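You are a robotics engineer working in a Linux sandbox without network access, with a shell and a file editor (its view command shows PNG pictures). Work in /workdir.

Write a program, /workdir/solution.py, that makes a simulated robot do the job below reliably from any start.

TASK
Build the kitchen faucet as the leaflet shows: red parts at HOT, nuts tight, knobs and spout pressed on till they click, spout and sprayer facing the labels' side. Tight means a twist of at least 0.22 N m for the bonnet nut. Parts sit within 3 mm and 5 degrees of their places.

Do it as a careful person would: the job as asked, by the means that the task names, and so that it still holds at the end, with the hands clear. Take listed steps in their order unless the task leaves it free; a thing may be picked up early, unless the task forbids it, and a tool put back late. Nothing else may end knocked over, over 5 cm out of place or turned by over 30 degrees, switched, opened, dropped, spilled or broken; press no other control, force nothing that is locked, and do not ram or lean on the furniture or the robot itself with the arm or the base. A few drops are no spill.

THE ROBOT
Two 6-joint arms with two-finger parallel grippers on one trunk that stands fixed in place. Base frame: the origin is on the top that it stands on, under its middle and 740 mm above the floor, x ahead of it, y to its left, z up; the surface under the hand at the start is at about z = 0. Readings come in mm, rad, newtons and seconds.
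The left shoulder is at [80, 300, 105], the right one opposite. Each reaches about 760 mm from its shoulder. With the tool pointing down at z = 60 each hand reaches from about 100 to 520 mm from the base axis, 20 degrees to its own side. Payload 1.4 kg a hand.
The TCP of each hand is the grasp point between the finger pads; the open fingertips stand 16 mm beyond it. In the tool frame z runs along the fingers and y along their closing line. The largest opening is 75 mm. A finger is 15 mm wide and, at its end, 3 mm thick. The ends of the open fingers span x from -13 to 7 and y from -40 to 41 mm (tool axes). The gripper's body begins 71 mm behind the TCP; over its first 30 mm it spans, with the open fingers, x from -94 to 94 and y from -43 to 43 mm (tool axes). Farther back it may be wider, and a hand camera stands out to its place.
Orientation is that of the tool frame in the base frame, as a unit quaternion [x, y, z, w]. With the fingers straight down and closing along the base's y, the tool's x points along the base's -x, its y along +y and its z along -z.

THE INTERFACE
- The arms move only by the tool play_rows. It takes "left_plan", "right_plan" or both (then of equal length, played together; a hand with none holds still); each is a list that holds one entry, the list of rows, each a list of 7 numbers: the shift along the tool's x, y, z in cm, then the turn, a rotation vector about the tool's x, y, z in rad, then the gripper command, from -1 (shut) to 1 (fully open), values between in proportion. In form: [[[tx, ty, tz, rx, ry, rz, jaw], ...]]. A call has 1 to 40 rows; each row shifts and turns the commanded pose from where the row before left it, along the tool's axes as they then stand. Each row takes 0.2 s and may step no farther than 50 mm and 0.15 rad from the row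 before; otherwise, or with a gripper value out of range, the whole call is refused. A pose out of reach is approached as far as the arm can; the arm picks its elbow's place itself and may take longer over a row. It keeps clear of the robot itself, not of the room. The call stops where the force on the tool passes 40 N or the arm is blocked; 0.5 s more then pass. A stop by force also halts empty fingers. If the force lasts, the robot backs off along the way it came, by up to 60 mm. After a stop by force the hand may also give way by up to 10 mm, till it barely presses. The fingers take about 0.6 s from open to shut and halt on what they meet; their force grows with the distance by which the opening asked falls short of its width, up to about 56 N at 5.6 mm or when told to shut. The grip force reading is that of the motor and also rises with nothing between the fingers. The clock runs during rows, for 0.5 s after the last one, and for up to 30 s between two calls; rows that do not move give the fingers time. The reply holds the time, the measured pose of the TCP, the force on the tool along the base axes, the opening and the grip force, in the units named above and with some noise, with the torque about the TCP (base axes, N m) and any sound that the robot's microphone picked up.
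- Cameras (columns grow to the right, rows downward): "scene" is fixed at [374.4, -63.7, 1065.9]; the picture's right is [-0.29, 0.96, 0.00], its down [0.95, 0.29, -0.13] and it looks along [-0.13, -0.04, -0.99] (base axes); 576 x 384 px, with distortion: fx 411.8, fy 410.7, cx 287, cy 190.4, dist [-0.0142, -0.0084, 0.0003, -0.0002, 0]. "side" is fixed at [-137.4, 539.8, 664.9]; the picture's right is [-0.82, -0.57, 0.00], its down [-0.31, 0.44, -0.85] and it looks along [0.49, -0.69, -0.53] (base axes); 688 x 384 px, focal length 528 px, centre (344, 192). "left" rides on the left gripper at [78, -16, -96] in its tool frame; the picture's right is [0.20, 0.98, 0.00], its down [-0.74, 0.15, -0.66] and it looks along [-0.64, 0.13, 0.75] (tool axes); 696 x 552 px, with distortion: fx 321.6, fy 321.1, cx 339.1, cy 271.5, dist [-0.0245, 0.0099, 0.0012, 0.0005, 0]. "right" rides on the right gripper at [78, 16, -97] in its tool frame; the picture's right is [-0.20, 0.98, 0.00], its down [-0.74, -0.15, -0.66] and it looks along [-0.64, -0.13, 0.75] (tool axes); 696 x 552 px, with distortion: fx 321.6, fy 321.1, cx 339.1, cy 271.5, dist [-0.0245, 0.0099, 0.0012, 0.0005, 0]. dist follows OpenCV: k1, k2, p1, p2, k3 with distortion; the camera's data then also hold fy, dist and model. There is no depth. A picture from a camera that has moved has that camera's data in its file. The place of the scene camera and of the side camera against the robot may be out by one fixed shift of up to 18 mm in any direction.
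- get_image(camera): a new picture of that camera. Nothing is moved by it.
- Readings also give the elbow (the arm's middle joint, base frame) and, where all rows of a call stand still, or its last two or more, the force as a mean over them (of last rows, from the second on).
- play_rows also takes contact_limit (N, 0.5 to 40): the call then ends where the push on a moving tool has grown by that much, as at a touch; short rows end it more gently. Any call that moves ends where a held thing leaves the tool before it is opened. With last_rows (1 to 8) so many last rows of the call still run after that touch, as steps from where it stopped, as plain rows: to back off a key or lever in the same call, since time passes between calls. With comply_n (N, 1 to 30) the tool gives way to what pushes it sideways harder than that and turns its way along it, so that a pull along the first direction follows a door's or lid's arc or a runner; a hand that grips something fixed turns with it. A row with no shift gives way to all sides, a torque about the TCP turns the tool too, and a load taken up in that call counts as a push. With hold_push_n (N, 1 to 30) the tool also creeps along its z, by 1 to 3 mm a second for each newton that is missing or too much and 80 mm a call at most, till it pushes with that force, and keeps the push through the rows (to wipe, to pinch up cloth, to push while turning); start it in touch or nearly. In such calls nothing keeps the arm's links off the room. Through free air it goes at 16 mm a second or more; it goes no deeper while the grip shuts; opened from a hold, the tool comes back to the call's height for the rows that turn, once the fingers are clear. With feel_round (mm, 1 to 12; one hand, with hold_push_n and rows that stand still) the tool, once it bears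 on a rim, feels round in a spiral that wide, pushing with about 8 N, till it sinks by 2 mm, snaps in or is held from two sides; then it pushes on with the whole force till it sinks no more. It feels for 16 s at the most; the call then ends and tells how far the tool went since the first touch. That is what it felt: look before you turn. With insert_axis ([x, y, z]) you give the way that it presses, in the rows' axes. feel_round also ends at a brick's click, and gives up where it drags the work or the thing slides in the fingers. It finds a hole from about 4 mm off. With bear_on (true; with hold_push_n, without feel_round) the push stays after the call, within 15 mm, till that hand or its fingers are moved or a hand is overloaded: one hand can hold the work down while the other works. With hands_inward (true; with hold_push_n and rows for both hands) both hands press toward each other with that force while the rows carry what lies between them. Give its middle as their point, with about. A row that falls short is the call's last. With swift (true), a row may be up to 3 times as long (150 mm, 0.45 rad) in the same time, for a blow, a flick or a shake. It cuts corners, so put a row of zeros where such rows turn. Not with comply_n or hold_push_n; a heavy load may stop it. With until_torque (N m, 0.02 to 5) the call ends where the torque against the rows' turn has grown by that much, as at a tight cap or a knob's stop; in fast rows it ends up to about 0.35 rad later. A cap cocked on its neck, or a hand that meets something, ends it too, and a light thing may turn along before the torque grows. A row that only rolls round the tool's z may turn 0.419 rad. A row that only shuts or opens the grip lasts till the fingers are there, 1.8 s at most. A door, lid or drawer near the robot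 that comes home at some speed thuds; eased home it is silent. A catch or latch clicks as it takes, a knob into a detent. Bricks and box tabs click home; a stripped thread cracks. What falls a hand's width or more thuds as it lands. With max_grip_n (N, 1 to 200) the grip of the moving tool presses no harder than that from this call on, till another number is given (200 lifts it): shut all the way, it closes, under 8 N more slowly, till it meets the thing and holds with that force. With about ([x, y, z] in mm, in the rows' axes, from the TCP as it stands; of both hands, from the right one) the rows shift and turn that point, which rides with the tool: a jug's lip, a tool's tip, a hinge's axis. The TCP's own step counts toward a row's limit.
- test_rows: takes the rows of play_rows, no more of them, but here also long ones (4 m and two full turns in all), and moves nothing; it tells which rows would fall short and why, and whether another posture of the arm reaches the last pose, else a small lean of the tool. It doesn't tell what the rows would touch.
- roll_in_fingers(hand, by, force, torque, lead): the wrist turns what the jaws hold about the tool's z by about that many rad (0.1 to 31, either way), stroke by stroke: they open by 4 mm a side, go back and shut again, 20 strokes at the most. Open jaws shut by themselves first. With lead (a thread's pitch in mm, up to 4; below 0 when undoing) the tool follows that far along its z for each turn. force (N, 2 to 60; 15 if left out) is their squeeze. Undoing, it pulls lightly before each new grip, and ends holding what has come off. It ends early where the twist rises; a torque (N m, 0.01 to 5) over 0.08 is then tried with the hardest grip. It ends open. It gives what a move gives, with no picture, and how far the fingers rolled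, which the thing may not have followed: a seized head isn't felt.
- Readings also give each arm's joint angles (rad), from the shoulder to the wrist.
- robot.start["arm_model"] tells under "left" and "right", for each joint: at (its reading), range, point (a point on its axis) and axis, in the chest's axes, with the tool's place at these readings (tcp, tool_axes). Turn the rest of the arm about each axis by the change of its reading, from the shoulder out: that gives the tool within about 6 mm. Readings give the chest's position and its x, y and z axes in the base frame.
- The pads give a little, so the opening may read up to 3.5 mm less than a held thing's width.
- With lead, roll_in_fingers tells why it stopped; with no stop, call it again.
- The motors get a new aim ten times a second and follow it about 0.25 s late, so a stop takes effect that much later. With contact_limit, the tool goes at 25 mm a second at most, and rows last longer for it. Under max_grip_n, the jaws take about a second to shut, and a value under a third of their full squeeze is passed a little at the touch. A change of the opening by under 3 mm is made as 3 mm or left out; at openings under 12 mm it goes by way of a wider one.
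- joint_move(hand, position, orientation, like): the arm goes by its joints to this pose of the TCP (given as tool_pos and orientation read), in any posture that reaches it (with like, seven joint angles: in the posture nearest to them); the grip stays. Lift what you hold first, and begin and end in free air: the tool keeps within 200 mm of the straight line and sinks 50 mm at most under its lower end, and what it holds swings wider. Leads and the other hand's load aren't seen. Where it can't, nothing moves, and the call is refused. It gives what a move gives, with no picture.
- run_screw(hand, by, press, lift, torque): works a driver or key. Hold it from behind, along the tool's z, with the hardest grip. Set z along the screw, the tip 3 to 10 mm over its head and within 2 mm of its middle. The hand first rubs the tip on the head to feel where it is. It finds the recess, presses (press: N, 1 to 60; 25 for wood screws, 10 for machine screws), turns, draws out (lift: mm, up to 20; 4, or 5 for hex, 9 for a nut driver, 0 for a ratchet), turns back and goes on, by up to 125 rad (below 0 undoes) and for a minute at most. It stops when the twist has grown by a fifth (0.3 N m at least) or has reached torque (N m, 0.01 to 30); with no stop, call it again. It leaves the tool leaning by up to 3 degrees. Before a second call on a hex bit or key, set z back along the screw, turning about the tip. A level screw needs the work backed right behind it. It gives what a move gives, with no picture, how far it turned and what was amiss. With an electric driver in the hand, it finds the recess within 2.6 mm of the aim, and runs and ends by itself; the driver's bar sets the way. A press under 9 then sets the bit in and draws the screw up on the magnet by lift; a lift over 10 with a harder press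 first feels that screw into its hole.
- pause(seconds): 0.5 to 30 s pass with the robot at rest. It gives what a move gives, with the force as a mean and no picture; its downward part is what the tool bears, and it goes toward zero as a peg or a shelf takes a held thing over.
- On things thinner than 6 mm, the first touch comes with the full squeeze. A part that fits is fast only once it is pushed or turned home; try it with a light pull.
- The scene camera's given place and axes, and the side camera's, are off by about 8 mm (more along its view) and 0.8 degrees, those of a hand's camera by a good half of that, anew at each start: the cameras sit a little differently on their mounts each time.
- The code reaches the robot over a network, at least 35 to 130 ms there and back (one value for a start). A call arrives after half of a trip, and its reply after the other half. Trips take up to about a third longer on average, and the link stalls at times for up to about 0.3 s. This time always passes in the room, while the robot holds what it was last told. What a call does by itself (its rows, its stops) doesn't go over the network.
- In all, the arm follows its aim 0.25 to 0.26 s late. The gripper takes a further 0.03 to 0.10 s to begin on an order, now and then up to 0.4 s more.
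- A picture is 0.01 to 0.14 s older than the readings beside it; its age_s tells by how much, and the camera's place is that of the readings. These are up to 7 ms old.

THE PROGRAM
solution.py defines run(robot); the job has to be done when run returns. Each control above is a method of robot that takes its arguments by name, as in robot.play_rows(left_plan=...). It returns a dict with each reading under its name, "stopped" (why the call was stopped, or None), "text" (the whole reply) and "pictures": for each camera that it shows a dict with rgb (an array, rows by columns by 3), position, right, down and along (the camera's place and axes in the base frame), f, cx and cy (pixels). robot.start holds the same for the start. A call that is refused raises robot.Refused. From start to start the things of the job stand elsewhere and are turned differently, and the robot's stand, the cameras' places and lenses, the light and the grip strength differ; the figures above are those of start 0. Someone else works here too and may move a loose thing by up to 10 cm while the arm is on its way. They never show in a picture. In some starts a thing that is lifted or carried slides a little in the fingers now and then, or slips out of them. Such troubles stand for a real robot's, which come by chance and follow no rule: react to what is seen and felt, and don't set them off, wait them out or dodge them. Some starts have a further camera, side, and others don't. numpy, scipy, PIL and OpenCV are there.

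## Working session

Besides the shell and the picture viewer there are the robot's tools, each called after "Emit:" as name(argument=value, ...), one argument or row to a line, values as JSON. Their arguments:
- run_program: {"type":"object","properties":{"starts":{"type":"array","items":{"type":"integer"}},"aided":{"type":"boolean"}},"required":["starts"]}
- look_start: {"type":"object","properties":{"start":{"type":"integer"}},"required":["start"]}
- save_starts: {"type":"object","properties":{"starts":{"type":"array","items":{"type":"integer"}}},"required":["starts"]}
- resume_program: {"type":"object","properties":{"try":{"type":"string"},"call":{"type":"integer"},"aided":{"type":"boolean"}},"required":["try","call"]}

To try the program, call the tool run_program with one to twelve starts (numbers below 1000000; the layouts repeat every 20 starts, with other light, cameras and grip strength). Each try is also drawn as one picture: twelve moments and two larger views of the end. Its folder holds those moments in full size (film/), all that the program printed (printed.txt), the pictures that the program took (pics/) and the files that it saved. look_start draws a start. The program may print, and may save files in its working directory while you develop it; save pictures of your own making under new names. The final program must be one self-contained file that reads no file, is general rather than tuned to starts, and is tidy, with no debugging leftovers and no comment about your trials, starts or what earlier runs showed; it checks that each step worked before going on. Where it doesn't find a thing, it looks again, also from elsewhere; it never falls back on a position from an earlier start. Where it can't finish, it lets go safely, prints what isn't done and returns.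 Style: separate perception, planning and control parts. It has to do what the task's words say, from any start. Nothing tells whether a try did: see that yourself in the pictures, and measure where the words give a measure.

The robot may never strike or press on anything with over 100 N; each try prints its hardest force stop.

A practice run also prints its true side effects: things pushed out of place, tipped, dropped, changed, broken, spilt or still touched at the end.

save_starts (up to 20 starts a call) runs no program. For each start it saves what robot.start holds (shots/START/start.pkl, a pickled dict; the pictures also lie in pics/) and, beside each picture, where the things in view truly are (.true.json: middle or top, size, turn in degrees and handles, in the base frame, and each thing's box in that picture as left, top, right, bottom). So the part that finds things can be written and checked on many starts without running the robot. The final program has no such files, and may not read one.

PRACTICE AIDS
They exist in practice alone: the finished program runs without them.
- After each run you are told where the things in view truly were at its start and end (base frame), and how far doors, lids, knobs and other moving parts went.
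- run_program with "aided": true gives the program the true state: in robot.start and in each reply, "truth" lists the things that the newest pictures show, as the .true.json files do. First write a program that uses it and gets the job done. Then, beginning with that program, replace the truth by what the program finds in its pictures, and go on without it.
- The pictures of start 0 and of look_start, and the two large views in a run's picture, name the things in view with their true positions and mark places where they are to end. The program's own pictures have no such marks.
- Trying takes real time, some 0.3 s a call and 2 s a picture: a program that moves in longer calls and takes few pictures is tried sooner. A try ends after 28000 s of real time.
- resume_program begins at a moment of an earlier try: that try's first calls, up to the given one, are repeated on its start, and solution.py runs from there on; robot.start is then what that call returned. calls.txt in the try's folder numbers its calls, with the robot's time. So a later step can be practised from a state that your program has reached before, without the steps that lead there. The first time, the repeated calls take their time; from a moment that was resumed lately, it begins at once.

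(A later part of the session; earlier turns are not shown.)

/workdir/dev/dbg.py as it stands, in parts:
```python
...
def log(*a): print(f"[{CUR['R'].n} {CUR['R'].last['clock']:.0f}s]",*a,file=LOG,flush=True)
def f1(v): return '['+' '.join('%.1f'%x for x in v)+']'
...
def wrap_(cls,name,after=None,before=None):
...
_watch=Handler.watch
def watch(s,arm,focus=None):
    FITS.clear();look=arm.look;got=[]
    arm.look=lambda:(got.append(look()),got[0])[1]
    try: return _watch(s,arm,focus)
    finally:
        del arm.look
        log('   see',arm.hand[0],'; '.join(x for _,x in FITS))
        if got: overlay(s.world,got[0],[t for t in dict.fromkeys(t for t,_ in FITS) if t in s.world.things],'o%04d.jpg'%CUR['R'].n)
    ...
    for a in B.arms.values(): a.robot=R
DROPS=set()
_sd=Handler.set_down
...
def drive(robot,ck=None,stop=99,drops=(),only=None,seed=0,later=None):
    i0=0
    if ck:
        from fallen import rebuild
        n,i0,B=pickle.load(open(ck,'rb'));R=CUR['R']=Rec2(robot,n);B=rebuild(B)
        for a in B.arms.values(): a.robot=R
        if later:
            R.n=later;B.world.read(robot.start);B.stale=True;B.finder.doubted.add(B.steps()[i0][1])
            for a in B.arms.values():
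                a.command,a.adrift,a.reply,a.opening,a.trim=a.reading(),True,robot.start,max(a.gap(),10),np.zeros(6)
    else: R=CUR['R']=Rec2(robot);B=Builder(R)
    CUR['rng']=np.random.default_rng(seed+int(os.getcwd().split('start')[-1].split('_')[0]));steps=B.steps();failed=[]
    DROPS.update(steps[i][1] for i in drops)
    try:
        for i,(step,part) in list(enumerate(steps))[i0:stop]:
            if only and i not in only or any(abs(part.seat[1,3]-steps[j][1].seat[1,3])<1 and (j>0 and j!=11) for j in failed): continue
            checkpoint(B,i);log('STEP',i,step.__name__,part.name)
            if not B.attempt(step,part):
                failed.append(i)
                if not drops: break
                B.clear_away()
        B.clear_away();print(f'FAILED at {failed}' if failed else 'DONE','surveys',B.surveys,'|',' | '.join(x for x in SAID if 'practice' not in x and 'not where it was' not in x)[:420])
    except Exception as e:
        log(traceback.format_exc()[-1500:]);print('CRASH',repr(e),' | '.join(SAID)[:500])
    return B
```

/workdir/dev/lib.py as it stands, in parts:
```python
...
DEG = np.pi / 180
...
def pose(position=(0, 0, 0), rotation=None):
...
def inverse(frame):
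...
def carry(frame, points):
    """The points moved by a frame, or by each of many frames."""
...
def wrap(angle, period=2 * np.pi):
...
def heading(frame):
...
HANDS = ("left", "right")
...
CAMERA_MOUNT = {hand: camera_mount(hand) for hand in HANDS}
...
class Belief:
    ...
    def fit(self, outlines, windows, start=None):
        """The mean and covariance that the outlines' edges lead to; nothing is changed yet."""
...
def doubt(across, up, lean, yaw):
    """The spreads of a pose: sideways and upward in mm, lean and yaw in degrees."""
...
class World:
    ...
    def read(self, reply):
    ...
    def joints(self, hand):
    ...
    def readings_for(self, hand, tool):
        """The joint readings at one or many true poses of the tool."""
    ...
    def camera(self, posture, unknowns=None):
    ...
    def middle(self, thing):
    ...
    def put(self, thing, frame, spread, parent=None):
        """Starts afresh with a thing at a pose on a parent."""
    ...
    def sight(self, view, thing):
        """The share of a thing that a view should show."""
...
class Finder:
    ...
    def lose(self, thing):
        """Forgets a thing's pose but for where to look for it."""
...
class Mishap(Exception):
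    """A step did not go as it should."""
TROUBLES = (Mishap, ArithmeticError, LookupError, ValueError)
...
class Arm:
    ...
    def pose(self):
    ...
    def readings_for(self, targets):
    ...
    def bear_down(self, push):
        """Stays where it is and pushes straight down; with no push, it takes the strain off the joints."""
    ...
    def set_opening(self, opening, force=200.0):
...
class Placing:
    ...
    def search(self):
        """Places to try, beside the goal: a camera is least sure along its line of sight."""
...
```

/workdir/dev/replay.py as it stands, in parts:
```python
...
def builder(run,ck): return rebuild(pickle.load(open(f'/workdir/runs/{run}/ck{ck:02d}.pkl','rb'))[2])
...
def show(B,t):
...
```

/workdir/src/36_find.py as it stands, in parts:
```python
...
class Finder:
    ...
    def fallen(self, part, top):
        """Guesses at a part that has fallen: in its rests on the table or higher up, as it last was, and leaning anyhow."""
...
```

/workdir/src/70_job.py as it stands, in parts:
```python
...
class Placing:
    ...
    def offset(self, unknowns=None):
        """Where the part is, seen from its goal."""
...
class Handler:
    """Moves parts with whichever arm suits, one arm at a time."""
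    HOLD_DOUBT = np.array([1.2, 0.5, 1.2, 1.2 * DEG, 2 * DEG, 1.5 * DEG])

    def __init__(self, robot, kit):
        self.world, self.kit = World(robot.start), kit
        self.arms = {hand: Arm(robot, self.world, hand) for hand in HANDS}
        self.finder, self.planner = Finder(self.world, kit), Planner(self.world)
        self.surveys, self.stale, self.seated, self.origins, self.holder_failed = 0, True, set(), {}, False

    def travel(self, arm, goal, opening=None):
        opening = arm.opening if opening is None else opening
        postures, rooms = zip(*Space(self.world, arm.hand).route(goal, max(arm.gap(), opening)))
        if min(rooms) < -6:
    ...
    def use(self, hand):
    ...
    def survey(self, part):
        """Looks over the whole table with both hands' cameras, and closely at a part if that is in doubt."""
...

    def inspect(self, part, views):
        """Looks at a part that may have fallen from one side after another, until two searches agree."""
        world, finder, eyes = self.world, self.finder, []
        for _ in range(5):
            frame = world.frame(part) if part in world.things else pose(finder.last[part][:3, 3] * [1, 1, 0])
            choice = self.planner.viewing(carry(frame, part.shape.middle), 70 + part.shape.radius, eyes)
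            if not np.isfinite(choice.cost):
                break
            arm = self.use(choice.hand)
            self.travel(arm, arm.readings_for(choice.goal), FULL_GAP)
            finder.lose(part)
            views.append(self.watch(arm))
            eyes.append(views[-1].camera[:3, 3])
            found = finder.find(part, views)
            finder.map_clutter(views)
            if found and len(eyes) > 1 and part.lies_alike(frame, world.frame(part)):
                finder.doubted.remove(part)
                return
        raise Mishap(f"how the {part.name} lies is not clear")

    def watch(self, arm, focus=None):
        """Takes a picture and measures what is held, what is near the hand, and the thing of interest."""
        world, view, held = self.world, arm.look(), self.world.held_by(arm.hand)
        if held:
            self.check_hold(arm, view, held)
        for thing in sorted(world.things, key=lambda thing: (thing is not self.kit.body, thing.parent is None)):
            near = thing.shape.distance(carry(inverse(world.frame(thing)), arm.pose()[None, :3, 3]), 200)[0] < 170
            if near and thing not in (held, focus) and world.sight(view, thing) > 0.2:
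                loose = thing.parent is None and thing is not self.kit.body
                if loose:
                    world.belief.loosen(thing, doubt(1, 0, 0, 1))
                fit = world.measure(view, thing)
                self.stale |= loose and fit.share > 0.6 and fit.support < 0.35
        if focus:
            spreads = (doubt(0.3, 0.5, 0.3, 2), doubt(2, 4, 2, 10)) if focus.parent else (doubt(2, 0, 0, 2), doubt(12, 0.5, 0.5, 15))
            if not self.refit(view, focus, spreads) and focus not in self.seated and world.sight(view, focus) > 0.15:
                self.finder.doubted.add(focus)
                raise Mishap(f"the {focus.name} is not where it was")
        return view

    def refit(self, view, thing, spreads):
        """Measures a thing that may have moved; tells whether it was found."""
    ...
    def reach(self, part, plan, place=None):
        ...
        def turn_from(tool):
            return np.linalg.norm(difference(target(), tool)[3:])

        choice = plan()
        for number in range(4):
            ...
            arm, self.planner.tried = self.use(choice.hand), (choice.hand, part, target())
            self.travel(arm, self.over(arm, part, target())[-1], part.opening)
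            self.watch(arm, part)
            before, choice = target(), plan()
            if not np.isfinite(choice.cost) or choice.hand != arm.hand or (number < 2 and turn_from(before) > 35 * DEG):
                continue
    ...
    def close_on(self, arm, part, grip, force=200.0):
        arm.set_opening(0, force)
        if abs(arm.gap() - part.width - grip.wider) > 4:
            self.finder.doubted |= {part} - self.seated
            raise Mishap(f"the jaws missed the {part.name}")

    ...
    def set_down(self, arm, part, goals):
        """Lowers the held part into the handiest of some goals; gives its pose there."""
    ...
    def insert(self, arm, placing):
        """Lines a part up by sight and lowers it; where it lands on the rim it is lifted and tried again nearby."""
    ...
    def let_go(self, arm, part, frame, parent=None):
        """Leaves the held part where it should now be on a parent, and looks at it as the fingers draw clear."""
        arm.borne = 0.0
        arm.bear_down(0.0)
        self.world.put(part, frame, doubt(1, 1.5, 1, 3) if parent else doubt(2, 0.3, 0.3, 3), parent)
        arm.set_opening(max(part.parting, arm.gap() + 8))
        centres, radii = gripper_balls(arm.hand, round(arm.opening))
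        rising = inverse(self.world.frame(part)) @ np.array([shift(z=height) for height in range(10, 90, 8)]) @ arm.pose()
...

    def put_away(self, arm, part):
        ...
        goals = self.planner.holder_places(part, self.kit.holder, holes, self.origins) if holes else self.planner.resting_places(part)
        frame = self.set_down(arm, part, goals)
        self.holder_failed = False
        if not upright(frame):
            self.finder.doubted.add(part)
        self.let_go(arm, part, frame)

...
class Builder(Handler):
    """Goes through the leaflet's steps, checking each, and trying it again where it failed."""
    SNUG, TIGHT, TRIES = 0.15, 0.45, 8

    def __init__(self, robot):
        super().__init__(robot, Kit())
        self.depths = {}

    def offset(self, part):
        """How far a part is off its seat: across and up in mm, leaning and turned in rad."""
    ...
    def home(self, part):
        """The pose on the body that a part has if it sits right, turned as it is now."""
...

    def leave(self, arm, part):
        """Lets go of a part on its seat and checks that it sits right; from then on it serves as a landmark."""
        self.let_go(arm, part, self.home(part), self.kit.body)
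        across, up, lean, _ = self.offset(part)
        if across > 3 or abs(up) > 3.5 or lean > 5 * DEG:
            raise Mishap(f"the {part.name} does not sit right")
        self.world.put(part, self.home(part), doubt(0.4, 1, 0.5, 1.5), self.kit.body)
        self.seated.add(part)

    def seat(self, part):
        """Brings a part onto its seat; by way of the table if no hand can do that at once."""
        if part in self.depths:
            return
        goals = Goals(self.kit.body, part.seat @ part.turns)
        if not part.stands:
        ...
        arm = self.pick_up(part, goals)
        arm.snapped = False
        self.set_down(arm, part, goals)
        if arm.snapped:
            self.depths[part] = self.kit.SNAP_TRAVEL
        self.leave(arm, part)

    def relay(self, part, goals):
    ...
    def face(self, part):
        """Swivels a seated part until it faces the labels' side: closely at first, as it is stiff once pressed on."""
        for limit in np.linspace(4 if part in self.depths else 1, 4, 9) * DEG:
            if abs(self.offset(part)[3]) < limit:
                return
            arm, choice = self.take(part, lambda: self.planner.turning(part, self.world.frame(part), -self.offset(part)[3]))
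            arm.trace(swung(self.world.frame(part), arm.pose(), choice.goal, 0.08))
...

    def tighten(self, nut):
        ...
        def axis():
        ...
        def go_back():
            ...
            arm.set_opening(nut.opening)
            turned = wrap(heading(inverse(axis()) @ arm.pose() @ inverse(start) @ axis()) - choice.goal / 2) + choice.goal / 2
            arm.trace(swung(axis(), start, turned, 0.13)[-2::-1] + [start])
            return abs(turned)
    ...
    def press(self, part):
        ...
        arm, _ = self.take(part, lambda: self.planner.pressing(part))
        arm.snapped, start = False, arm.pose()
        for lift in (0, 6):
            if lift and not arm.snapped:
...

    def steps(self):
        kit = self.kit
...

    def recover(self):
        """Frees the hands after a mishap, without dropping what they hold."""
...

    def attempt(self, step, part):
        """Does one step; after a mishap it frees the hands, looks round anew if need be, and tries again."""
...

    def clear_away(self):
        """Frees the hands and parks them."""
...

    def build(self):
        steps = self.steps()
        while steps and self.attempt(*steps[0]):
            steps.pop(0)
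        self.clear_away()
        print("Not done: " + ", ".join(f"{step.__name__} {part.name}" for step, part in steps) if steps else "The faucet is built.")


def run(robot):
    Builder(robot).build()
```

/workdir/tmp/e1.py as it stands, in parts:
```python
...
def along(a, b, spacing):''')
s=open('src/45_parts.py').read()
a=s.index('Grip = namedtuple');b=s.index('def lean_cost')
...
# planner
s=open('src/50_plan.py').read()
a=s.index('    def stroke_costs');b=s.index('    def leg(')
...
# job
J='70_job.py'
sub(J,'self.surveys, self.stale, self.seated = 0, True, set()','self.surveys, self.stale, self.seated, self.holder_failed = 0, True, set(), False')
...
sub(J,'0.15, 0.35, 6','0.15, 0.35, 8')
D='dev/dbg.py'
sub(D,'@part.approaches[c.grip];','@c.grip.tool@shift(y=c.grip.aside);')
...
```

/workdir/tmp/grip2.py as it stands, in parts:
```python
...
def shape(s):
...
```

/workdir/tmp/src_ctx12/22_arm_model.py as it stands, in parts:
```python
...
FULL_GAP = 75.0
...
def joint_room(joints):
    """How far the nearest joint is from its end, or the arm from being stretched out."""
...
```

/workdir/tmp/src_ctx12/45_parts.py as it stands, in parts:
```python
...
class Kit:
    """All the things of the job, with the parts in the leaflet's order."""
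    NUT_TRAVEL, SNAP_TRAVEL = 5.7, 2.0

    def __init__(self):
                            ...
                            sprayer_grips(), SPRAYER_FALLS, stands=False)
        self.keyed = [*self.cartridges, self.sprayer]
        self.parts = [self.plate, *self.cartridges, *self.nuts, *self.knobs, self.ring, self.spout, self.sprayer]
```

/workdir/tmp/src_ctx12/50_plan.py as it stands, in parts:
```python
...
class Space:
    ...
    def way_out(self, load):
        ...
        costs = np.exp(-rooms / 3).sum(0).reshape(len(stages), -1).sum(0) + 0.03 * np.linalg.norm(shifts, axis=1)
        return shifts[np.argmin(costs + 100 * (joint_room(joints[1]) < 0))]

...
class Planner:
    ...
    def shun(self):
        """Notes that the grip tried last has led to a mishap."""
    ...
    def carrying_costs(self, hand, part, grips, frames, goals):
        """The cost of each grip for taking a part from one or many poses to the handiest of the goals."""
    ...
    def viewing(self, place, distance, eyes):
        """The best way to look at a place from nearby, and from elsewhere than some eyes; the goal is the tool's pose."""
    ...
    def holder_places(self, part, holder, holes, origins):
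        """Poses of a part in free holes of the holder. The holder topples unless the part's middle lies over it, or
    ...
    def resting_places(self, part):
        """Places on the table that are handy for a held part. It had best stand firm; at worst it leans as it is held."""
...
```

View /workdir/tmp/a.png

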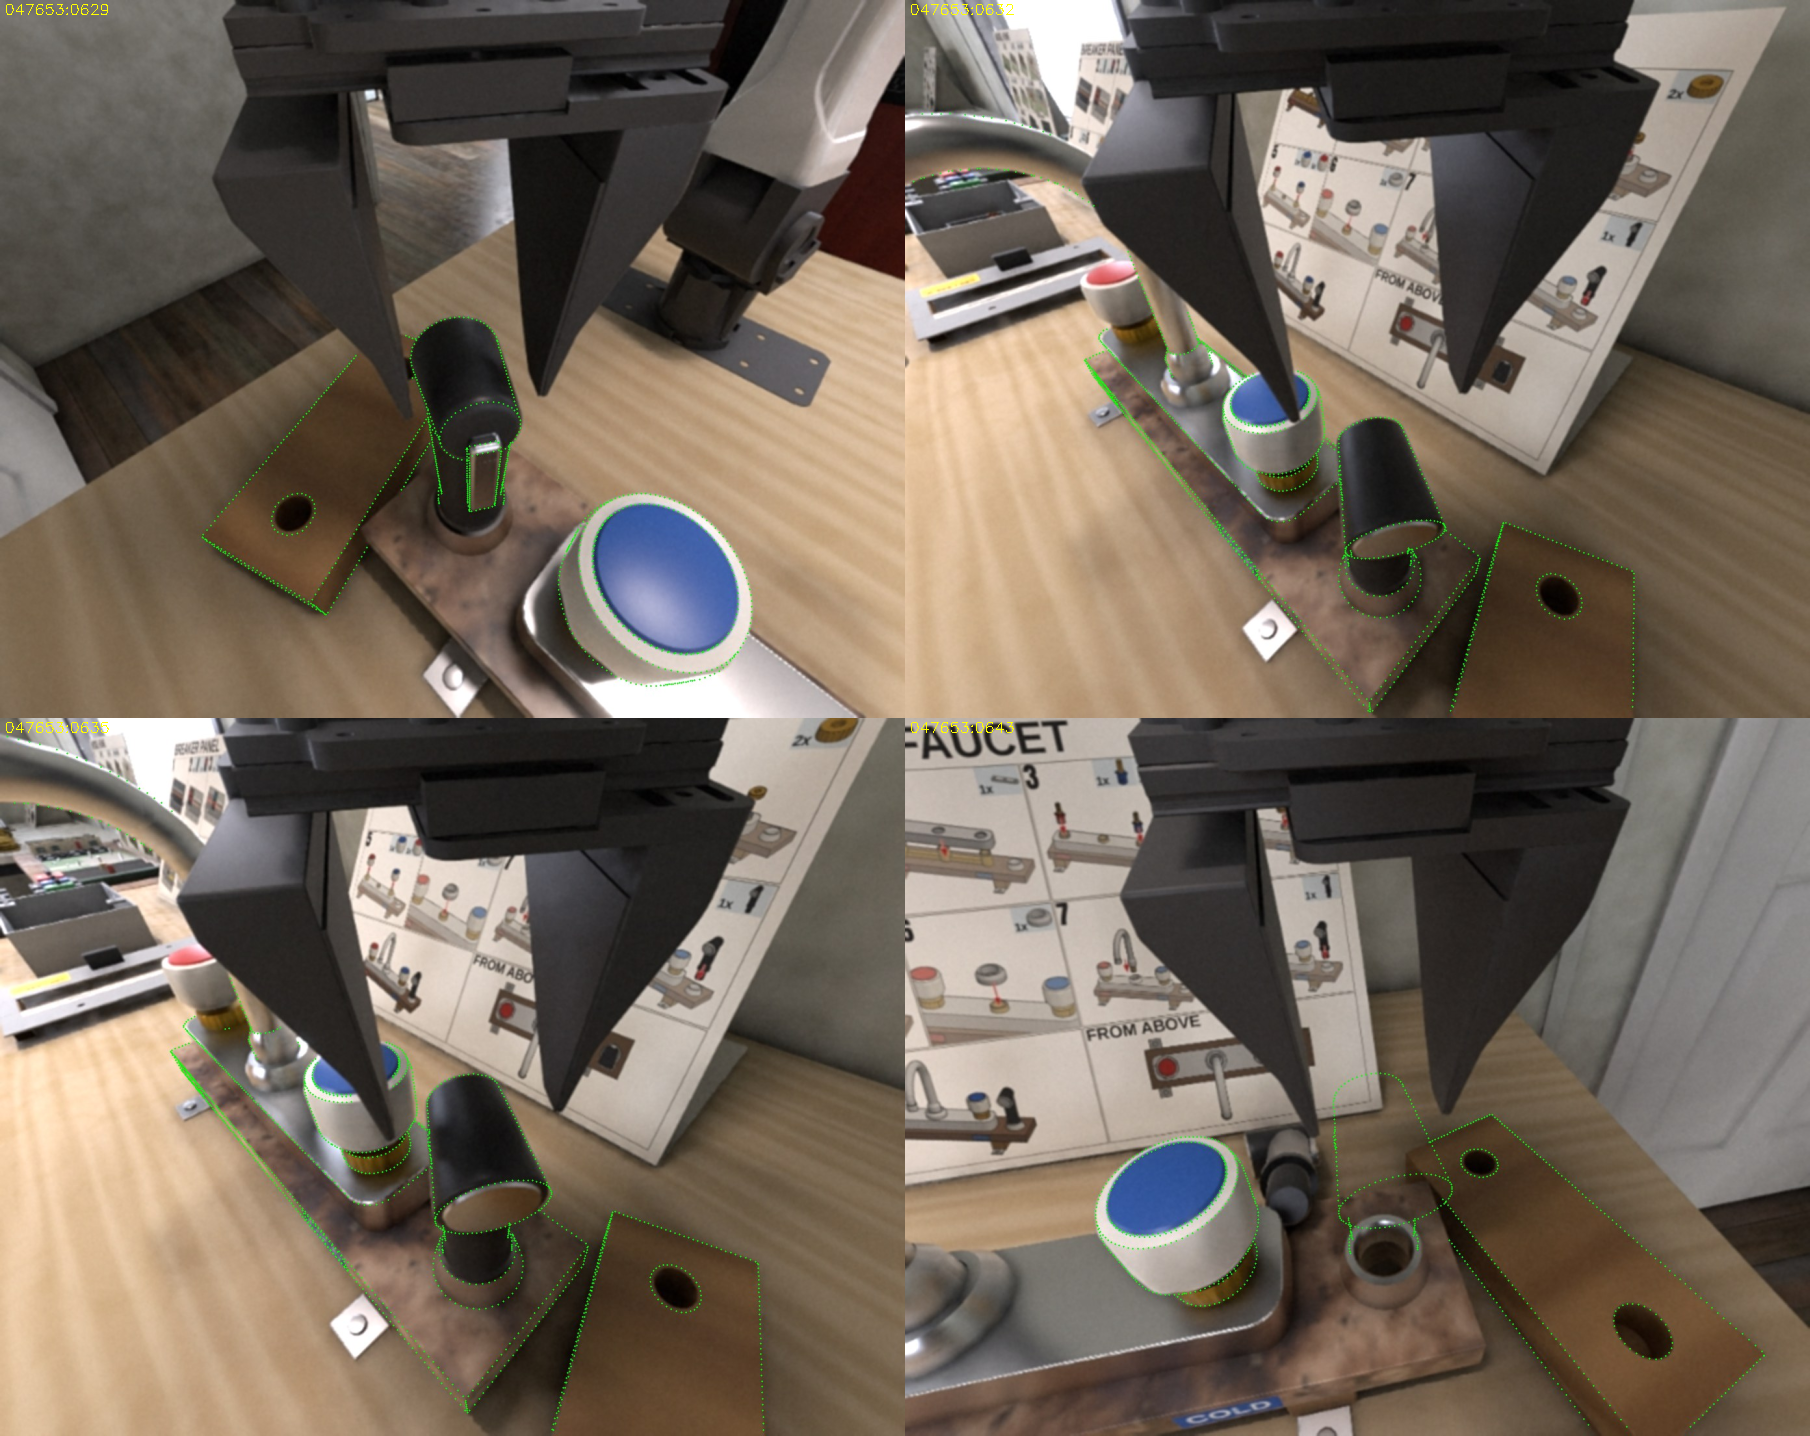

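```bash
cd /workdir && cat > tmp/s1.py <<'E'
import glob,re,collections
low=[];n=collections.Counter()
for f in sorted(glob.glob('runs/04[4-7]_*/log.txt')):
    step=None;L=open(f).read().splitlines()
    for l in L:
        m=re.search(r'STEP (\d+) (\w+) (.*)',l)
        if m: step=m.groups()
        elif ' see ' in l and step and step[1] in('tighten','press','face'):
            its=[i.strip() for i in l.split(' see ')[1][2:].split(';')]
            tail=[]
            for i in its[::-1]:
                if i.startswith(step[2]): tail.append(tuple(map(float,re.search(r'([\d.]+)/([\d.]+)',i).groups())))
                else: break
            if tail:
                n[step[1:]]+=1;b=max(tail)
                if b[0]<.5: low.append((f[5:17],l.split(']')[0],step[1:],tail[::-1]))
print(n)
for x in low: print(*x)
E
python3 tmp/s1.py; grep -n '!!' runs/047_start65[125]/log.txt | cut -c1-150; grep -B9 'out of reach' runs/047_start651/log.txt | cut -c1-220; grep -B42 'does not go into' runs/047_start655/log.txt | grep -v settled | cut -c1-150 | tail -34
```

```text
Counter({('tighten', 'bonnet nut'): 140, ('face', 'spout'): 119, ('press', 'blue knob'): 72, ('press', 'spout'): 66, ('press', 'red knob'): 66, ('face', 'side sprayer'): 54})
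044_start526 [425 1043s ('tighten', 'bonnet nut') [(0.0, 0.0), (0.0, 0.0)]
044_start526 [518 1221s ('tighten', 'bonnet nut') [(0.0, 0.0), (0.0, 0.0)]
044_start531 [1356 3122s ('face', 'spout') [(0.33, 0.6), (0.33, 0.5)]
045_start606 [255 489s ('tighten', 'bonnet nut') [(0.0, 0.0), (0.0, 0.0)]
045_start606 [563 1120s ('press', 'spout') [(0.44, 0.3), (0.49, 0.3)]
046_start647 [463 819s ('press', 'spout') [(0.48, 0.3), (0.49, 0.3)]
046_start649 [684 1251s ('face', 'spout') [(0.45, 0.5), (0.34, 0.6), (0.3, 0.5)]
046_start649 [688 1255s ('press', 'spout') [(0.33, 0.3), (0.47, 0.4)]
047_start653 [643 1205s ('face', 'side sprayer') [(0.24, 0.7), (0.26, 0.7)]
047_start655 [799 1498s ('press', 'spout') [(0.28, 0.3), (0.41, 0.3)]
runs/047_start651/log.txt:15:[47 108s] !! seat deck plate: stopped in row 5 (right hand): the held thing left the tool; the commanded pose is now the 
runs/047_start651/log.txt:254:[398 806s] !! seat red knob: a pose is out of reach
runs/047_start651/log.txt:257:[399 812s] !! seat red knob: stopped in row 19 (left hand): the held thing left the tool; the commanded pose is now the 
runs/047_start652/log.txt:90:[144 289s] !! seat bonnet nut: the bonnet nut is not where it was
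runs/047_start655/log.txt:379:[506 919s] !! seat spout: the spout does not go into its place
runs/047_start655/log.txt:438:[584 1031s] !! seat spout: the spout is not where it was
runs/047_start655/log.txt:474:[656 1209s] !! seat spout: the spout is not where it was
[388 792s]   route l [22]
[391 797s]   settled x1 [0.5 0.6 -2.0] [0.0 0.3 0.1]
[392 797s]    see l bonnet nut 0.77/0.3 0.3mm 0.1d; deck plate 0.59/0.3 0.6mm 0.1d; blue knob 0.51/0.6 0.4mm 0.1d; red knob 0.76/0.4 0.3mm 0.0d; red knob 0.75/0.4 0.3mm 0.2d
[393 800s]   settled x1 [0.1 0.2 -2.3] [0.2 0.1 -0.0]
[395 802s]   felt [-0.1 0.7 0.3] [0.1 0.1 0.0] F [-0.4, 0.3, -0.3]
[395 802s]  reached red knob left cost 2.5 pitch 10 head 0 lean 10 [-1.0 0.0 24.5] goal None miss [-0.1 0.7 0.3]
[396 804s]   gap 46.0 58.6
[396 804s]   way_out [20.0 0.0 0.0]
[398 806s]   bear 0 moved [-0.1 -0.1 -0.5] [0.0 -0.0 0.1] F [-1.7, 1.6, -0.9] T [-0.01, 0.01, -0.02]
[398 806s] !! seat red knob: a pose is out of reach
[461 861s]    see r spout 0.55/0.7 0.3mm 0.1d; spout 0.56/0.7 0.4mm 0.2d; red knob 0.87/0.4 0.2mm 0.0d; blue knob 0.80/1.0 0.2mm 0.1d
[461 861s]   RIM spout [-1.8 -3.0 24.4] -> [-1.5 -3.1 23.4]
[465 866s]    see r spout 0.50/0.7 0.1mm 0.0d; spout 0.50/0.7 1.4mm 0.5d; red knob 0.90/0.4 0.4mm 0.1d; blue knob 0.84/1.0 0.2mm 0.0d
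[466 868s]   >> stopped in row 4 (right hand): the force on the tool changed by as much as was asked; the commanded pose now lies on the row's line, a
[467 869s]   >> stopped in row 3 (right hand): the force on the tool changed by as much as was asked; the commanded pose now lies on the row's line, a
[467 869s]   felt [-7.5 -4.9 19.3] [0.9 -1.2 0.3] F [-0.1, -0.4, -1.8]
[468 869s]    see r spout 0.57/0.7 0.5mm 0.2d; spout 0.57/0.7 0.8mm 0.4d; spout 0.56/0.7 0.8mm 0.4d; red knob 0.85/0.5 0.5mm 0.1d; blue knob 0.82/1.0 
[468 869s]   RIM spout [-5.1 -1.8 18.2] -> [-5.6 -1.6 20.2]
[474 878s]    see r spout 0.57/0.7 1.3mm 0.5d; spout 0.47/0.7 3.5mm 1.2d; red knob 0.88/0.4 0.7mm 0.1d; blue knob 0.86/1.0 0.1mm 0.0d
[476 882s]   >> stopped in row 4 (right hand): the force on the tool changed by as much as was asked; the commanded pose now lies on the row's line, a
[477 883s]   >> stopped in row 3 (right hand): the force on the tool changed by as much as was asked; the commanded pose now lies on the row's line, a
[478 884s]   >> stopped in row 3 (right hand): the force on the tool changed by as much as was asked; the commanded pose now lies on the row's line, a
[478 884s]   felt [-9.2 -6.8 20.8] [1.1 -1.3 0.2] F [0.5, 0.3, 0.1]
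[479 884s]    see r spout 0.55/0.7 1.1mm 0.3d; spout 0.55/0.7 1.2mm 0.3d; red knob 0.87/0.5 0.5mm 0.1d; blue knob 0.81/1.0 0.1mm 0.0d; spout ring 0.50
[479 884s]   RIM spout [-4.1 -2.1 19.6] -> [-4.3 -2.0 20.9]
[485 893s]    see r spout 0.53/0.7 0.4mm 0.1d; spout 0.56/0.7 0.6mm 0.3d; red knob 0.90/0.4 0.9mm 0.1d; blue knob 0.85/0.9 0.1mm 0.0d
[486 895s]   >> stopped in row 3 (right hand): the force on the tool changed by as much as was asked; the commanded pose now lies on the row's line, a
[487 896s]   >> stopped in row 3 (right hand): the force on the tool changed by as much as was asked; the commanded pose now lies on the row's line, a
[487 896s]   felt [-5.0 -3.5 27.3] [1.3 -1.5 0.1] F [-1.5, -1.3, -0.4]
[488 896s]    see r spout 0.57/0.7 0.5mm 0.2d; spout 0.60/0.7 0.7mm 0.3d; red knob 0.88/0.4 0.4mm 0.1d; blue knob 0.85/1.0 0.1mm 0.0d
[488 896s]   RIM spout [-1.3 -1.6 25.8] -> [-1.0 -1.8 24.4]
[493 902s]    see r spout 0.50/0.7 0.2mm 0.1d; spout 0.54/0.7 1.9mm 0.7d; red knob 0.91/0.4 0.5mm 0.1d; blue knob 0.85/0.9 0.0mm 0.0d
[494 904s]   >> stopped in row 3 (right hand): the force on the tool changed by as much as was asked; the commanded pose now lies on the row's line, a
[495 906s]   >> stopped in row 3 (right hand): the force on the tool changed by as much as was asked; the commanded pose now lies on the row's line, a
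[495 906s]   felt [-6.2 -5.4 26.4] [1.2 -1.6 -0.1] F [-0.4, -1.0, -1.3]
[496 906s]    see r spout 0.56/0.7 1.3mm 0.4d; spout 0.57/0.7 1.4mm 0.6d; red knob 0.90/0.4 0.6mm 0.1d; blue knob 0.83/1.0 0.1mm 0.0d
[496 906s]   RIM spout [0.4 -2.1 24.9] -> [0.5 -2.3 23.9]
[502 914s]    see r spout 0.54/0.7 0.6mm 0.2d; spout 0.55/0.7 6.1mm 2.6d; red knob 0.86/0.5 0.2mm 0.0d; blue knob 0.80/1.0 0.1mm 0.0d
[503 916s]   >> stopped in row 4 (right hand): the force on the tool changed by as much as was asked; the commanded pose now lies on the row's line, a
[504 918s]   >> stopped in row 3 (right hand): the force on the tool changed by as much as was asked; the commanded pose now lies on the row's line, a
[504 918s]   felt [-6.4 -4.1 19.0] [0.9 -1.2 0.2] F [-0.4, -1.4, -1.3]
[505 918s]    see r spout 0.58/0.6 0.5mm 0.1d; spout 0.58/0.6 0.5mm 0.1d; spout 0.58/0.6 0.5mm 0.1d; red knob 0.79/0.5 0.6mm 0.1d; blue knob 0.80/1.0 
[505 918s]   RIM spout [-6.9 -0.8 17.4] -> [-7.0 -0.6 19.4]
[506 919s] !! seat spout: the spout does not go into its place
```

```bash
cd /workdir && grep -n "def joint_room" -A8 src/22_arm_model.py && python3 - <<'E'
import sys;sys.path.insert(0,'dev');from ed import sub
F='70_job.py'
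sub(F,'''    def inspect(self, part, views):
        """Looks at a part that may have fallen from one side after another, until two searches agree."""
        world, finder, eyes = self.world, self.finder, []
        for _ in range(5):
            frame = world.frame(part) if part in world.things else pose(finder.last[part][:3, 3] * [1, 1, 0])
            choice = self.planner.viewing(carry(frame, part.shape.middle), 70 + part.shape.radius, eyes)
            if not np.isfinite(choice.cost):
                break
            arm = self.use(choice.hand)
            self.travel(arm, arm.readings_for(choice.goal), FULL_GAP)
            finder.lose(part)
            views.append(self.watch(arm))
            eyes.append(views[-1].camera[:3, 3])
            found''','''    def go_to_see(self, part, frame, eyes):
        """Brings a hand's camera near a part's pose, elsewhere than the eyes before; adds its place to them."""
        choice = self.planner.viewing(carry(frame, part.shape.middle), 70 + part.shape.radius, eyes)
        if not np.isfinite(choice.cost):
            raise Mishap(f"no camera gets near the {part.name}")
        arm = self.use(choice.hand)
        self.travel(arm, arm.readings_for(choice.goal), FULL_GAP)
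        eyes.append(self.world.camera(self.world.postures[arm.hand])[:3, 3])
        return arm

    def inspect(self, part, views):
        """Looks at a part that may have fallen from one side after another, until two searches agree."""
        world, finder, eyes = self.world, self.finder, []
        for _ in range(5):
            frame = world.frame(part) if part in world.things else pose(finder.last[part][:3, 3] * [1, 1, 0])
            arm = self.go_to_see(part, frame, eyes)
            finder.lose(part)
            views.append(self.watch(arm))
            found''')
sub(F,'''    def watch(self, arm, focus=None):
        """Takes a picture and measures what is held, what is near the hand, and the thing of interest."""''','''    def watch(self, arm, focus=None, strict=True):
        """Takes a picture and measures what is held, what is near the hand, and the thing of interest, which must show."""''')
sub(F,'''        if focus:
            spreads = (doubt(0.3, 0.5, 0.3, 2), doubt(2, 4, 2, 10)) if focus.parent else (doubt(2, 0, 0, 2), doubt(12, 0.5, 0.5, 15))
            if not self.refit(view, focus, spreads) and focus not in self.seated and world.sight(view, focus) > 0.15:
                self.finder.doubted.add(focus)
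                raise Mishap(f"the {focus.name} is not where it was")
''','''        if focus and not self.refit(view, focus, self.ON_SEAT if focus.parent else self.ON_TABLE):
            if strict and world.sight(view, focus) > 0.15:
                self.finder.doubted.add(focus)
                raise Mishap(f"the {focus.name} is not where it was")
''')
sub(F,'''    HOLD_DOUBT = np.array([1.2, 0.5, 1.2, 1.2 * DEG, 2 * DEG, 1.5 * DEG])
''','''    HOLD_DOUBT = np.array([1.2, 0.5, 1.2, 1.2 * DEG, 2 * DEG, 1.5 * DEG])
    ON_SEAT = doubt(0.3, 0.5, 0.3, 2), doubt(2, 4, 2, 10)
    ON_TABLE = doubt(2, 0, 0, 2), doubt(12, 0.5, 0.5, 15)
''')
sub(F,'''part.opening)
            self.watch(arm, part)
''','''part.opening)
            self.watch(arm, part, part not in self.seated)
''')
sub(F,'''1.5)
            self.watch(arm, part)
''','''1.5)
            self.watch(arm, part, part not in self.seated)
''')
sub(F,'''            self.finder.doubted |= {part} - self.seated
''','''            self.finder.doubted.add(part)
''')
sub(F,'''0.15, 0.45, 8
''','''0.15, 0.45, 10
''')
sub(F,'''        self.depths = {}
''','''        self.depths, self.faced = {}, set()
''')
sub(F,'''    def leave(self, arm, part):
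        """Lets go of a part on its seat and checks that it sits right; from then on it serves as a landmark."""
        self.let_go(arm, part, self.home(part), self.kit.body)
        across, up, lean, _ = self.offset(part)
        if across > 3 or abs(up) > 3.5 or lean > 5 * DEG:
            raise Mishap(f"the {part.name} does not sit right")
        self.world.put(part, self.home(part), doubt(0.4, 1, 0.5, 1.5), self.kit.body)
        self.seated.add(part)
''','''    def accept(self, part):
        """Tells whether a part sits right; if so, it serves as a landmark from then on."""
        across, up, lean, _ = self.offset(part)
        right = across < 3 and abs(up) < 3.5 and lean < 5 * DEG
        if right:
            self.world.put(part, self.home(part), doubt(0.4, 1, 0.5, 1.5), self.kit.body)
            self.finder.doubted.discard(part)
        return right

    def leave(self, arm, part):
        """Lets go of a part on its seat and checks that it sits right."""
        self.seated.add(part)
        self.let_go(arm, part, self.home(part), self.kit.body)
        if not self.accept(part):
            raise Mishap(f"the {part.name} does not sit right")

    def confirm(self, part):
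        """Looks at a seated part from one side after another until it shows sitting right; else it is fitted anew."""
        eyes = []
        for _ in range(3):
            view = self.watch(self.go_to_see(part, self.world.frame(part), eyes))
            if self.refit(view, part, self.ON_SEAT) and self.accept(part):
                return
        self.seated.discard(part)
        self.faced.discard(part)
        self.depths.pop(part, None)
        self.finder.doubted.add(part)
''')
sub(F,'''        if part in self.depths:
            return
        goals = Goals''','''        if part in self.seated:
            return
        goals = Goals''')
sub(F,'''        """Swivels a seated part until it faces the labels' side: closely at first, as it is stiff once pressed on."""
        for limit in np.linspace(4 if part in self.depths else 1, 4, 9) * DEG:
            if abs(self.offset(part)[3]) < limit:
                return
''','''        """Swivels a seated part until it faces the labels' side: closely at first, as the spout is stiff once pressed on."""
        for limit in np.linspace(3.5 if part in self.faced else 1, 4, 9) * DEG:
            if abs(self.offset(part)[3]) < limit:
                self.faced.add(part)
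                return
''')
a=open('src/'+F).read()
i,j=a.index('    def steps(self):'),a.index('    def recover(self):')
a=a[:i]+'''    def fit(self, part):
        """Does what is left to do of all that the leaflet asks for a part."""
        kit = self.kit
        for step, parts in ((self.seat, kit.parts), (self.tighten, kit.nuts), (self.face, kit.swivelling),
                            (self.press, (*kit.knobs, kit.spout)), (self.face, kit.swivelling)):
            if part in parts:
                step(part)

'''+a[j:]
i,j=a.index('    def attempt(self'),a.index('    def clear_away(self):')
a=a[:i]+'''    def attempt(self, part):
        """Fits one part; after a mishap it frees the hands, looks round anew if need be, and tries again."""
        for number in range(self.TRIES):
            try:
                if number:
                    self.recover()
                if part in self.seated:
                    self.confirm(part)
                if self.stale or part not in self.world.things or part in self.finder.doubted:
                    self.survey(part)
                for thing in (self.kit.body, part):
                    if thing not in self.world.things:
                        self.stale = True
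                        raise Mishap(f"the {thing.name} is not to be seen")
                self.fit(part)
                self.planner.shunned, self.planner.tried = [], None
                return True
            except TROUBLES as trouble:
                print(f"{part.name}: {trouble}")
                self.planner.shun()
        return False

'''+a[j:]
i,j=a.index('    def build(self):'),a.index('\n\ndef run(robot)')
a=a[:i]+'''    def build(self):
        """Fits the parts in the leaflet's order, and then looks over those that a knock could still have moved."""
        parts = self.kit.parts + self.kit.swivelling
        while parts and self.attempt(parts[0]):
            parts.pop(0)
        self.clear_away()
        print("Not done: " + ", ".join(part.name for part in dict.fromkeys(parts)) if parts else "The faucet is built.")
'''+a[j:]
open('src/'+F,'w').write(a)
sub('45_parts.py','''        self.keyed = [*self.cartridges, self.sprayer]
''','''        self.keyed, self.swivelling = [*self.cartridges, self.sprayer], [self.spout, self.sprayer]
''')
sub('50_plan.py','''100 * (joint_room(joints[1]) < 0))]''','''100 * (joint_room(joints[:-1]).min(0) < 0))]''')
d=open('dev/dbg.py').read()
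d=d.replace("def watch(s,arm,focus=None):","def watch(s,arm,*a):").replace("return _watch(s,arm,focus)","return _watch(s,arm,*a)")
d=d.replace("B.steps()[i0][1]","B.kit.parts[i0]").replace("steps=B.steps();","steps=B.kit.parts+B.kit.swivelling;").replace("DROPS.update(steps[i][1] for i in drops)","DROPS.update(steps[i] for i in drops)")
d=d.replace("for i,(step,part) in list","for i,part in list").replace("steps[j][1].seat[1,3])<1 and (j>0 and j!=11)","steps[j].seat[1,3])<1 and (j>0 and j!=7)")
d=d.replace("log('STEP',i,step.__name__,part.name)","log('STEP',i,part.name)").replace("B.attempt(step,part)","B.attempt(part)")
d=d.replace("DROPS=set()","""for _n in ('tighten','face','press','confirm'): wrap_(Builder,_n,None,lambda s,p,_n=_n:log(' STAGE',_n,p.name))
wrap_(Builder,'accept',lambda s,r,b,p:log('  accept',r,p.name,f1(b)),lambda s,p:np.array(s.offset(p))/[1,1,DEG,DEG])
DROPS=set()""")
open('dev/dbg.py','w').write(d)
E
python3 build.py final; python3 -m pyflakes solution.py 2>&1 | head; cat dev/fallen.py | head -40; cat tmp/dropsol.py; awk 'length>132{print FILENAME": "FNR}' src/*.py
```

```text
76:def joint_room(joints):
77-    """How far the nearest joint is from its end, or the arm from being stretched out."""
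78-    slack = 0.35 * (joints[..., 2] - FOREARM_BEND) ** 2 - 0.005
79-    return np.nan_to_num(np.minimum(np.minimum(joints - JOINT_LOW, JOINT_HIGH - joints).min(-1), slack), nan=-1.0)
80-
81-
82-def levers(hand, joints):
83-    """How strongly the gripper's weight turns each joint, 1 being a lever of 300 mm."""
84-    return give(hand, joints, -UP, GRIPPER_MIDDLE) * STIFFNESS / 0.3
python3.13: No module named pyflakes
"""offline bench on the dropped-part states"""
import sys,os
sys.path.insert(0,'/workdir/dev')
from hx import *
TRUTH={
215:"deck plate [455, -106, 31] tilt 153 | red cartridge [180, -183, 10] tilt 90 | blue cartridge [180, -142, 10] tilt 90 | spout ring [256, -286, 8] tilt 0 | side sprayer [362, -320, 16] tilt 91 | bonnet nut [236, -120, 6] tilt 180 | red knob [417, 127, 23] tilt 90 | bonnet nut [228, 80, 6] tilt 0 | blue knob [88, 17, 23] tilt 90 | spout [410, -255, 38] tilt 99",
216:"red cartridge [455, 105, 10] tilt 90 | blue cartridge [464, -85, 10] tilt 90 | red knob [293, 227, 19] tilt 0 | blue knob [353, 137, 19] tilt 180 | spout [528, 57, 79] tilt 145",
217:"deck plate [241, -58, 13] tilt 0 | red cartridge [436, -156, 27] tilt 0 | blue cartridge [370, 111, 10] tilt 90 | spout ring [107, -65, 8] tilt 0 | side sprayer [243, -305, 16] tilt 91 | bonnet nut [141, 70, 6] tilt 0 | red knob [364, 167, 19] tilt 180 | bonnet nut [272, 138, 6] tilt 180 | blue knob [372, 218, 19] tilt 180 | spout [310, -159, 56] tilt 104",
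218:"red cartridge [190, 45, 10] tilt 90 | blue cartridge [477, 206, 10] tilt 90 | side sprayer [424, -296, 16] tilt 91 | red knob [337, 207, 19] tilt 180 | blue knob [463, 141, 19] tilt 180 | spout [482, -133, 24] tilt 70",
202:"deck plate [206, -88, 13] tilt 0 | red cartridge [263, -181, 10] tilt 90 | blue cartridge [267, 63, 10] tilt 90 | spout ring [351, -323, 46] tilt 155 | side sprayer [305, -286, 38] tilt 105 | bonnet nut [88, 4, 6] tilt 0 | red knob [312, 151, 23] tilt 90 | bonnet nut [302, 58, 6] tilt 0 | blue knob [562, 154, 23] tilt 90 | spout [428, -238, 89] tilt 29"}
import re
def truth(s): return [(m[1].strip(),np.array(eval(m[2]),float),int(m[3])) for m in re.finditer(r'([a-z ]+) (\[.*?\]) tilt (\d+)',TRUTH[s])]
def rebuild(B):
    """a Builder of the current code with the old one's knowledge"""
    kit=Kit();W=B.world;old=[B.kit.body,B.kit.holder]+B.kit.parts;new=[kit.body,kit.holder]+kit.parts;m=dict(zip(old,new))
    for o,n in m.items():
        n.anchor=o.anchor;n.parent=m.get(o.parent,o.parent)
        if hasattr(o,'seat'): n.seat=o.seat
    W.things=[m[t] for t in W.things]
    W.belief.slots={(m[k] if k in m else (m[k[0]],k[1]) if k[0] in m else k):v for k,v in W.belief.slots.items()}
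    N=Builder.__new__(Builder);N.__dict__=dict(B.__dict__);N.kit=kit;N.finder=Finder(W,kit);N.planner=Planner(W)
    N.holder_failed=False;N.origins={m[t]:f for t,f in getattr(B,'origins',{}).items()}
    if hasattr(B.finder,'doubted'): N.finder.doubted={m[t] for t in B.finder.doubted};N.finder.last={m[t]:f for t,f in B.finder.last.items()}
    N.seated={m[t] for t in B.seated};N.depths={m[t]:d for t,d in B.depths.items()}
    return N
def case(s,k=0):
    d=glob.glob(f'/workdir/runs/0*_start{s}/views.pkl')[-1][:-9]
    n,_,B=pickle.load(open(d+'ck00.pkl','rb'));V=pickle.load(open(d+'views.pkl','rb'))[0][k]
    for v in V: v.rgb=v.rgb.astype(np.float32)
    return rebuild(B),V
def report(B,s):
    W=B.world;out=[]
    for t in B.kit.parts:
        tr=[x for x in truth(s) if x[0]==t.name]
        if t not in W.things: out.append(f'{t.name}: MISSING'+('' if tr else '?'));continue
        F=W.frame(t);c=carry(F,t.shape.middle)
        if tr:
            _,p,a=min(tr,key=lambda x:np.linalg.norm(x[1]-c));out.append(f'{t.name}: {np.linalg.norm(p-c):.0f}mm tilt {tilt(F)/DEG:.0f}/{a}')
        else: out.append(f'{t.name}: {np.round(c)} tilt {tilt(F)/DEG:.0f}')
    return ' | '.join(out)
import sys; sys.path.insert(0,'/workdir/dev')
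from dbg import *
def run(robot):
    s=int(os.getcwd().split('start')[-1].split('_')[0])
    drive(robot,drops=(1,2,3,5,7,9,11,12,16)+((0,) if s%2 else ()))
src/36_find.py: 244
src/50_plan.py: 243
src/70_job.py: 324
```

```bash
cd /workdir && python3 - <<'E'
import sys;sys.path.insert(0,'dev');from ed import sub
F='70_job.py'
sub(F,'''        arm.set_opening(0, force)
''','''        arm.snapped = False
        arm.set_opening(0, force)
''')
sub(F,'''        self.seated.add(part)
        self.let_go''','''        self.seated.add(part)
        if arm.snapped:
            self.depths[part] = self.kit.SNAP_TRAVEL
        self.let_go''')
sub(F,'''        arm.snapped = False
        self.set_down(arm, part, goals)
        if arm.snapped:
            self.depths[part] = self.kit.SNAP_TRAVEL
''','''        self.set_down(arm, part, goals)
''')
sub(F,'''        arm.snapped, start = False, arm.pose()
''','''        start = arm.pose()
''')
sub(F,'''            arm.bear_down(0.0)
        if arm.snapped:
            self.depths[part] = self.kit.SNAP_TRAVEL
''','''            arm.bear_down(0.0)
''')
sub(F,'''                self.let_go(arm, part, self.home(part), self.kit.body)
            elif''','''                self.leave(arm, part)
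            elif''')
sub(F,'''            turned = wrap(heading(inverse(axis()) @ arm.pose() @ inverse(start) @ axis()) - choice.goal / 2) + choice.goal / 2
''','''            middle = choice.goal / 2
            turned = wrap(heading(inverse(axis()) @ arm.pose() @ inverse(start) @ axis()) - middle) + middle
            self.depths[nut] = min(self.depths.get(nut, 0.0) + abs(turned) * self.kit.NUT_LEAD, self.kit.NUT_TRAVEL)
''')
sub('45_parts.py','''    NUT_TRAVEL, SNAP_TRAVEL = 5.7, 2.0
''','''    NUT_TRAVEL, NUT_LEAD, SNAP_TRAVEL = 5.7, 1.8 / (2 * np.pi), 2.0
''')
d=open('dev/fallen.py').read()
d=d.replace("    return N\n","    N.faced={m[t] for t in getattr(B,'faced',())}\n    return N\n");open('dev/fallen.py','w').write(d)
d=open('tmp/dropsol.py').read().replace("(1,2,3,5,7,9,11,12,16)","(1,2,3,4,5,6,7,8,9)");open('tmp/dropsol.py','w').write(d)
E
sed -n 244p src/36_find.py; sed -n 243p src/50_plan.py; awk 'length>132{print FILENAME": "FNR": "$0}' src/70_job.py
```

```text
        taken = [self.world.frame(thing)[:2, 3] for thing in self.world.things if thing is not self.kit.holder and thing.parent is None]
                onward = extra + np.min([self.carrying_costs(hand, part, grips, spots, goals) for hand in HANDS], (0, 2), initial=np.inf)
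src/70_job.py: 325:         goals = self.planner.holder_places(part, self.kit.holder, holes, self.origins) if holes else self.planner.resting_places(part)
```

```bash
cd /workdir && python3 - <<'E'
import sys;sys.path.insert(0,'dev');from ed import sub
sub('36_find.py','''        taken = [self.world.frame(thing)[:2, 3] for thing in self.world.things if thing is not self.kit.holder and thing.parent is None]
''','''        taken = [self.world.frame(thing)[:2, 3] for thing in self.world.things
                 if thing is not self.kit.holder and thing.parent is None]
''')
sub('50_plan.py','''                onward = extra + np.min([self.carrying_costs(hand, part, grips, spots, goals) for hand in HANDS], (0, 2), initial=np.inf)
''','''                each = [self.carrying_costs(hand, part, grips, spots, goals) for hand in HANDS]
                onward = extra + np.min(each, (0, 2), initial=np.inf)
''')
sub('70_job.py','''        goals = self.planner.holder_places(part, self.kit.holder, holes, self.origins) if holes else self.planner.resting_places(part)
''','''        goals = (self.planner.holder_places(part, self.kit.holder, holes, self.origins) if holes
                 else self.planner.resting_places(part))
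''')
E
python3 build.py final; cat > tmp/b4.py <<'E'
import sys;sys.path[:0]=['/workdir/dev']
from replay import *
for run in sys.argv[1:]:
    B=builder(run,17);W,K,P=B.world,B.kit,B.planner
    out=[]
    for part in K.parts:
        eyes=[];cs=[]
        for _ in range(3):
            c=P.viewing(W.middle(part),70+part.shape.radius,eyes);cs.append('%.1f'%c.cost)
            if c.goal is not None: eyes.append((c.goal@CAMERA_MOUNT[c.hand])[:3,3])
        out.append(part.name.split()[-1][:4]+' '+'/'.join(cs))
    print(run,' | '.join(out))
E
OMP_NUM_THREADS=1 python3 tmp/b4.py 047_start653 046_start647 047_start652; sed -n '/def confirm/,$p' src/70_job.py | tail -75; cp -r src tmp/src_ctx13a
```

```text
047_start653 plat 0.3/0.3/0.8 | cart 0.1/0.2/0.6 | cart 0.1/0.5/1.3 | nut 0.1/0.4/0.8 | nut 0.1/0.2/0.6 | knob 0.1/0.2/0.9 | knob 0.1/1.0/1.2 | ring 0.6/0.7/0.8 | spou 0.5/1.0/1.4 | spra 0.2/1.0/1.2
046_start647 plat 0.3/0.9/1.2 | cart 0.1/0.7/0.7 | cart 0.1/0.5/1.4 | nut 0.1/0.6/0.7 | nut 0.1/0.7/0.8 | knob 0.1/0.7/0.8 | knob 0.1/0.9/0.9 | ring 0.6/1.3/1.7 | spou 1.0/1.3/1.7 | spra 0.2/0.7/1.0
047_start652 plat 0.3/0.3/0.6 | cart 0.1/0.5/0.8 | cart 0.1/0.2/0.9 | nut 0.1/0.2/1.2 | nut 0.1/0.5/0.8 | knob 0.1/0.4/0.6 | knob 0.1/0.4/0.6 | ring 0.6/0.8/1.6 | spou 0.5/0.5/1.2 | spra 0.1/0.6/0.8
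                if not arm.snapped:
                    arm.bear_down(push)
            arm.bear_down(0.0)
        self.leave(arm, part)
        if part not in self.depths:
            raise Mishap(f"the {part.name} does not click")

    def fit(self, part):
        """Does what is left to do of all that the leaflet asks for a part."""
        kit = self.kit
        for step, parts in ((self.seat, kit.parts), (self.tighten, kit.nuts), (self.face, kit.swivelling),
                            (self.press, (*kit.knobs, kit.spout)), (self.face, kit.swivelling)):
            if part in parts:
                step(part)

    def recover(self):
        """Frees the hands after a mishap, without dropping what they hold."""
        for arm in self.arms.values():
            part = self.world.held_by(arm.hand)
            if part and part in self.seated:
                self.leave(arm, part)
            elif part and arm.holds(part):
                self.put_away(arm, part)
            else:
                if part:
                    self.finder.lose(part)
                    self.finder.doubted.add(part)
                self.stale |= arm.pose()[2, 3] < 280
                self.back_off(arm)

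    def attempt(self, part):
        """Fits one part; after a mishap it frees the hands, looks round anew if need be, and tries again."""
        for number in range(self.TRIES):
            try:
                if number:
                    self.recover()
                if part in self.seated:
                    self.confirm(part)
                if self.stale or part not in self.world.things or part in self.finder.doubted:
                    self.survey(part)
                for thing in (self.kit.body, part):
                    if thing not in self.world.things:
                        self.stale = True
                        raise Mishap(f"the {thing.name} is not to be seen")
                self.fit(part)
                self.planner.shunned, self.planner.tried = [], None
                return True
            except TROUBLES as trouble:
                print(f"{part.name}: {trouble}")
                self.planner.shun()
        return False

    def clear_away(self):
        """Frees the hands and parks them."""
        for _ in range(self.TRIES):
            try:
                if any(self.world.held_by(hand) for hand in HANDS):
                    self.recover()
                for hand in HANDS:
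                    self.park(hand)
                return
            except TROUBLES as trouble:
                print(f"parking: {trouble}")

    def build(self):
        """Fits the parts in the leaflet's order, and then looks over those that a knock could still have moved."""
        parts = self.kit.parts + self.kit.swivelling
        while parts and self.attempt(parts[0]):
            parts.pop(0)
        self.clear_away()
        print("Not done: " + ", ".join(part.name for part in dict.fromkeys(parts)) if parts else "The faucet is built.")


def run(robot):
    Builder(robot).build()
```

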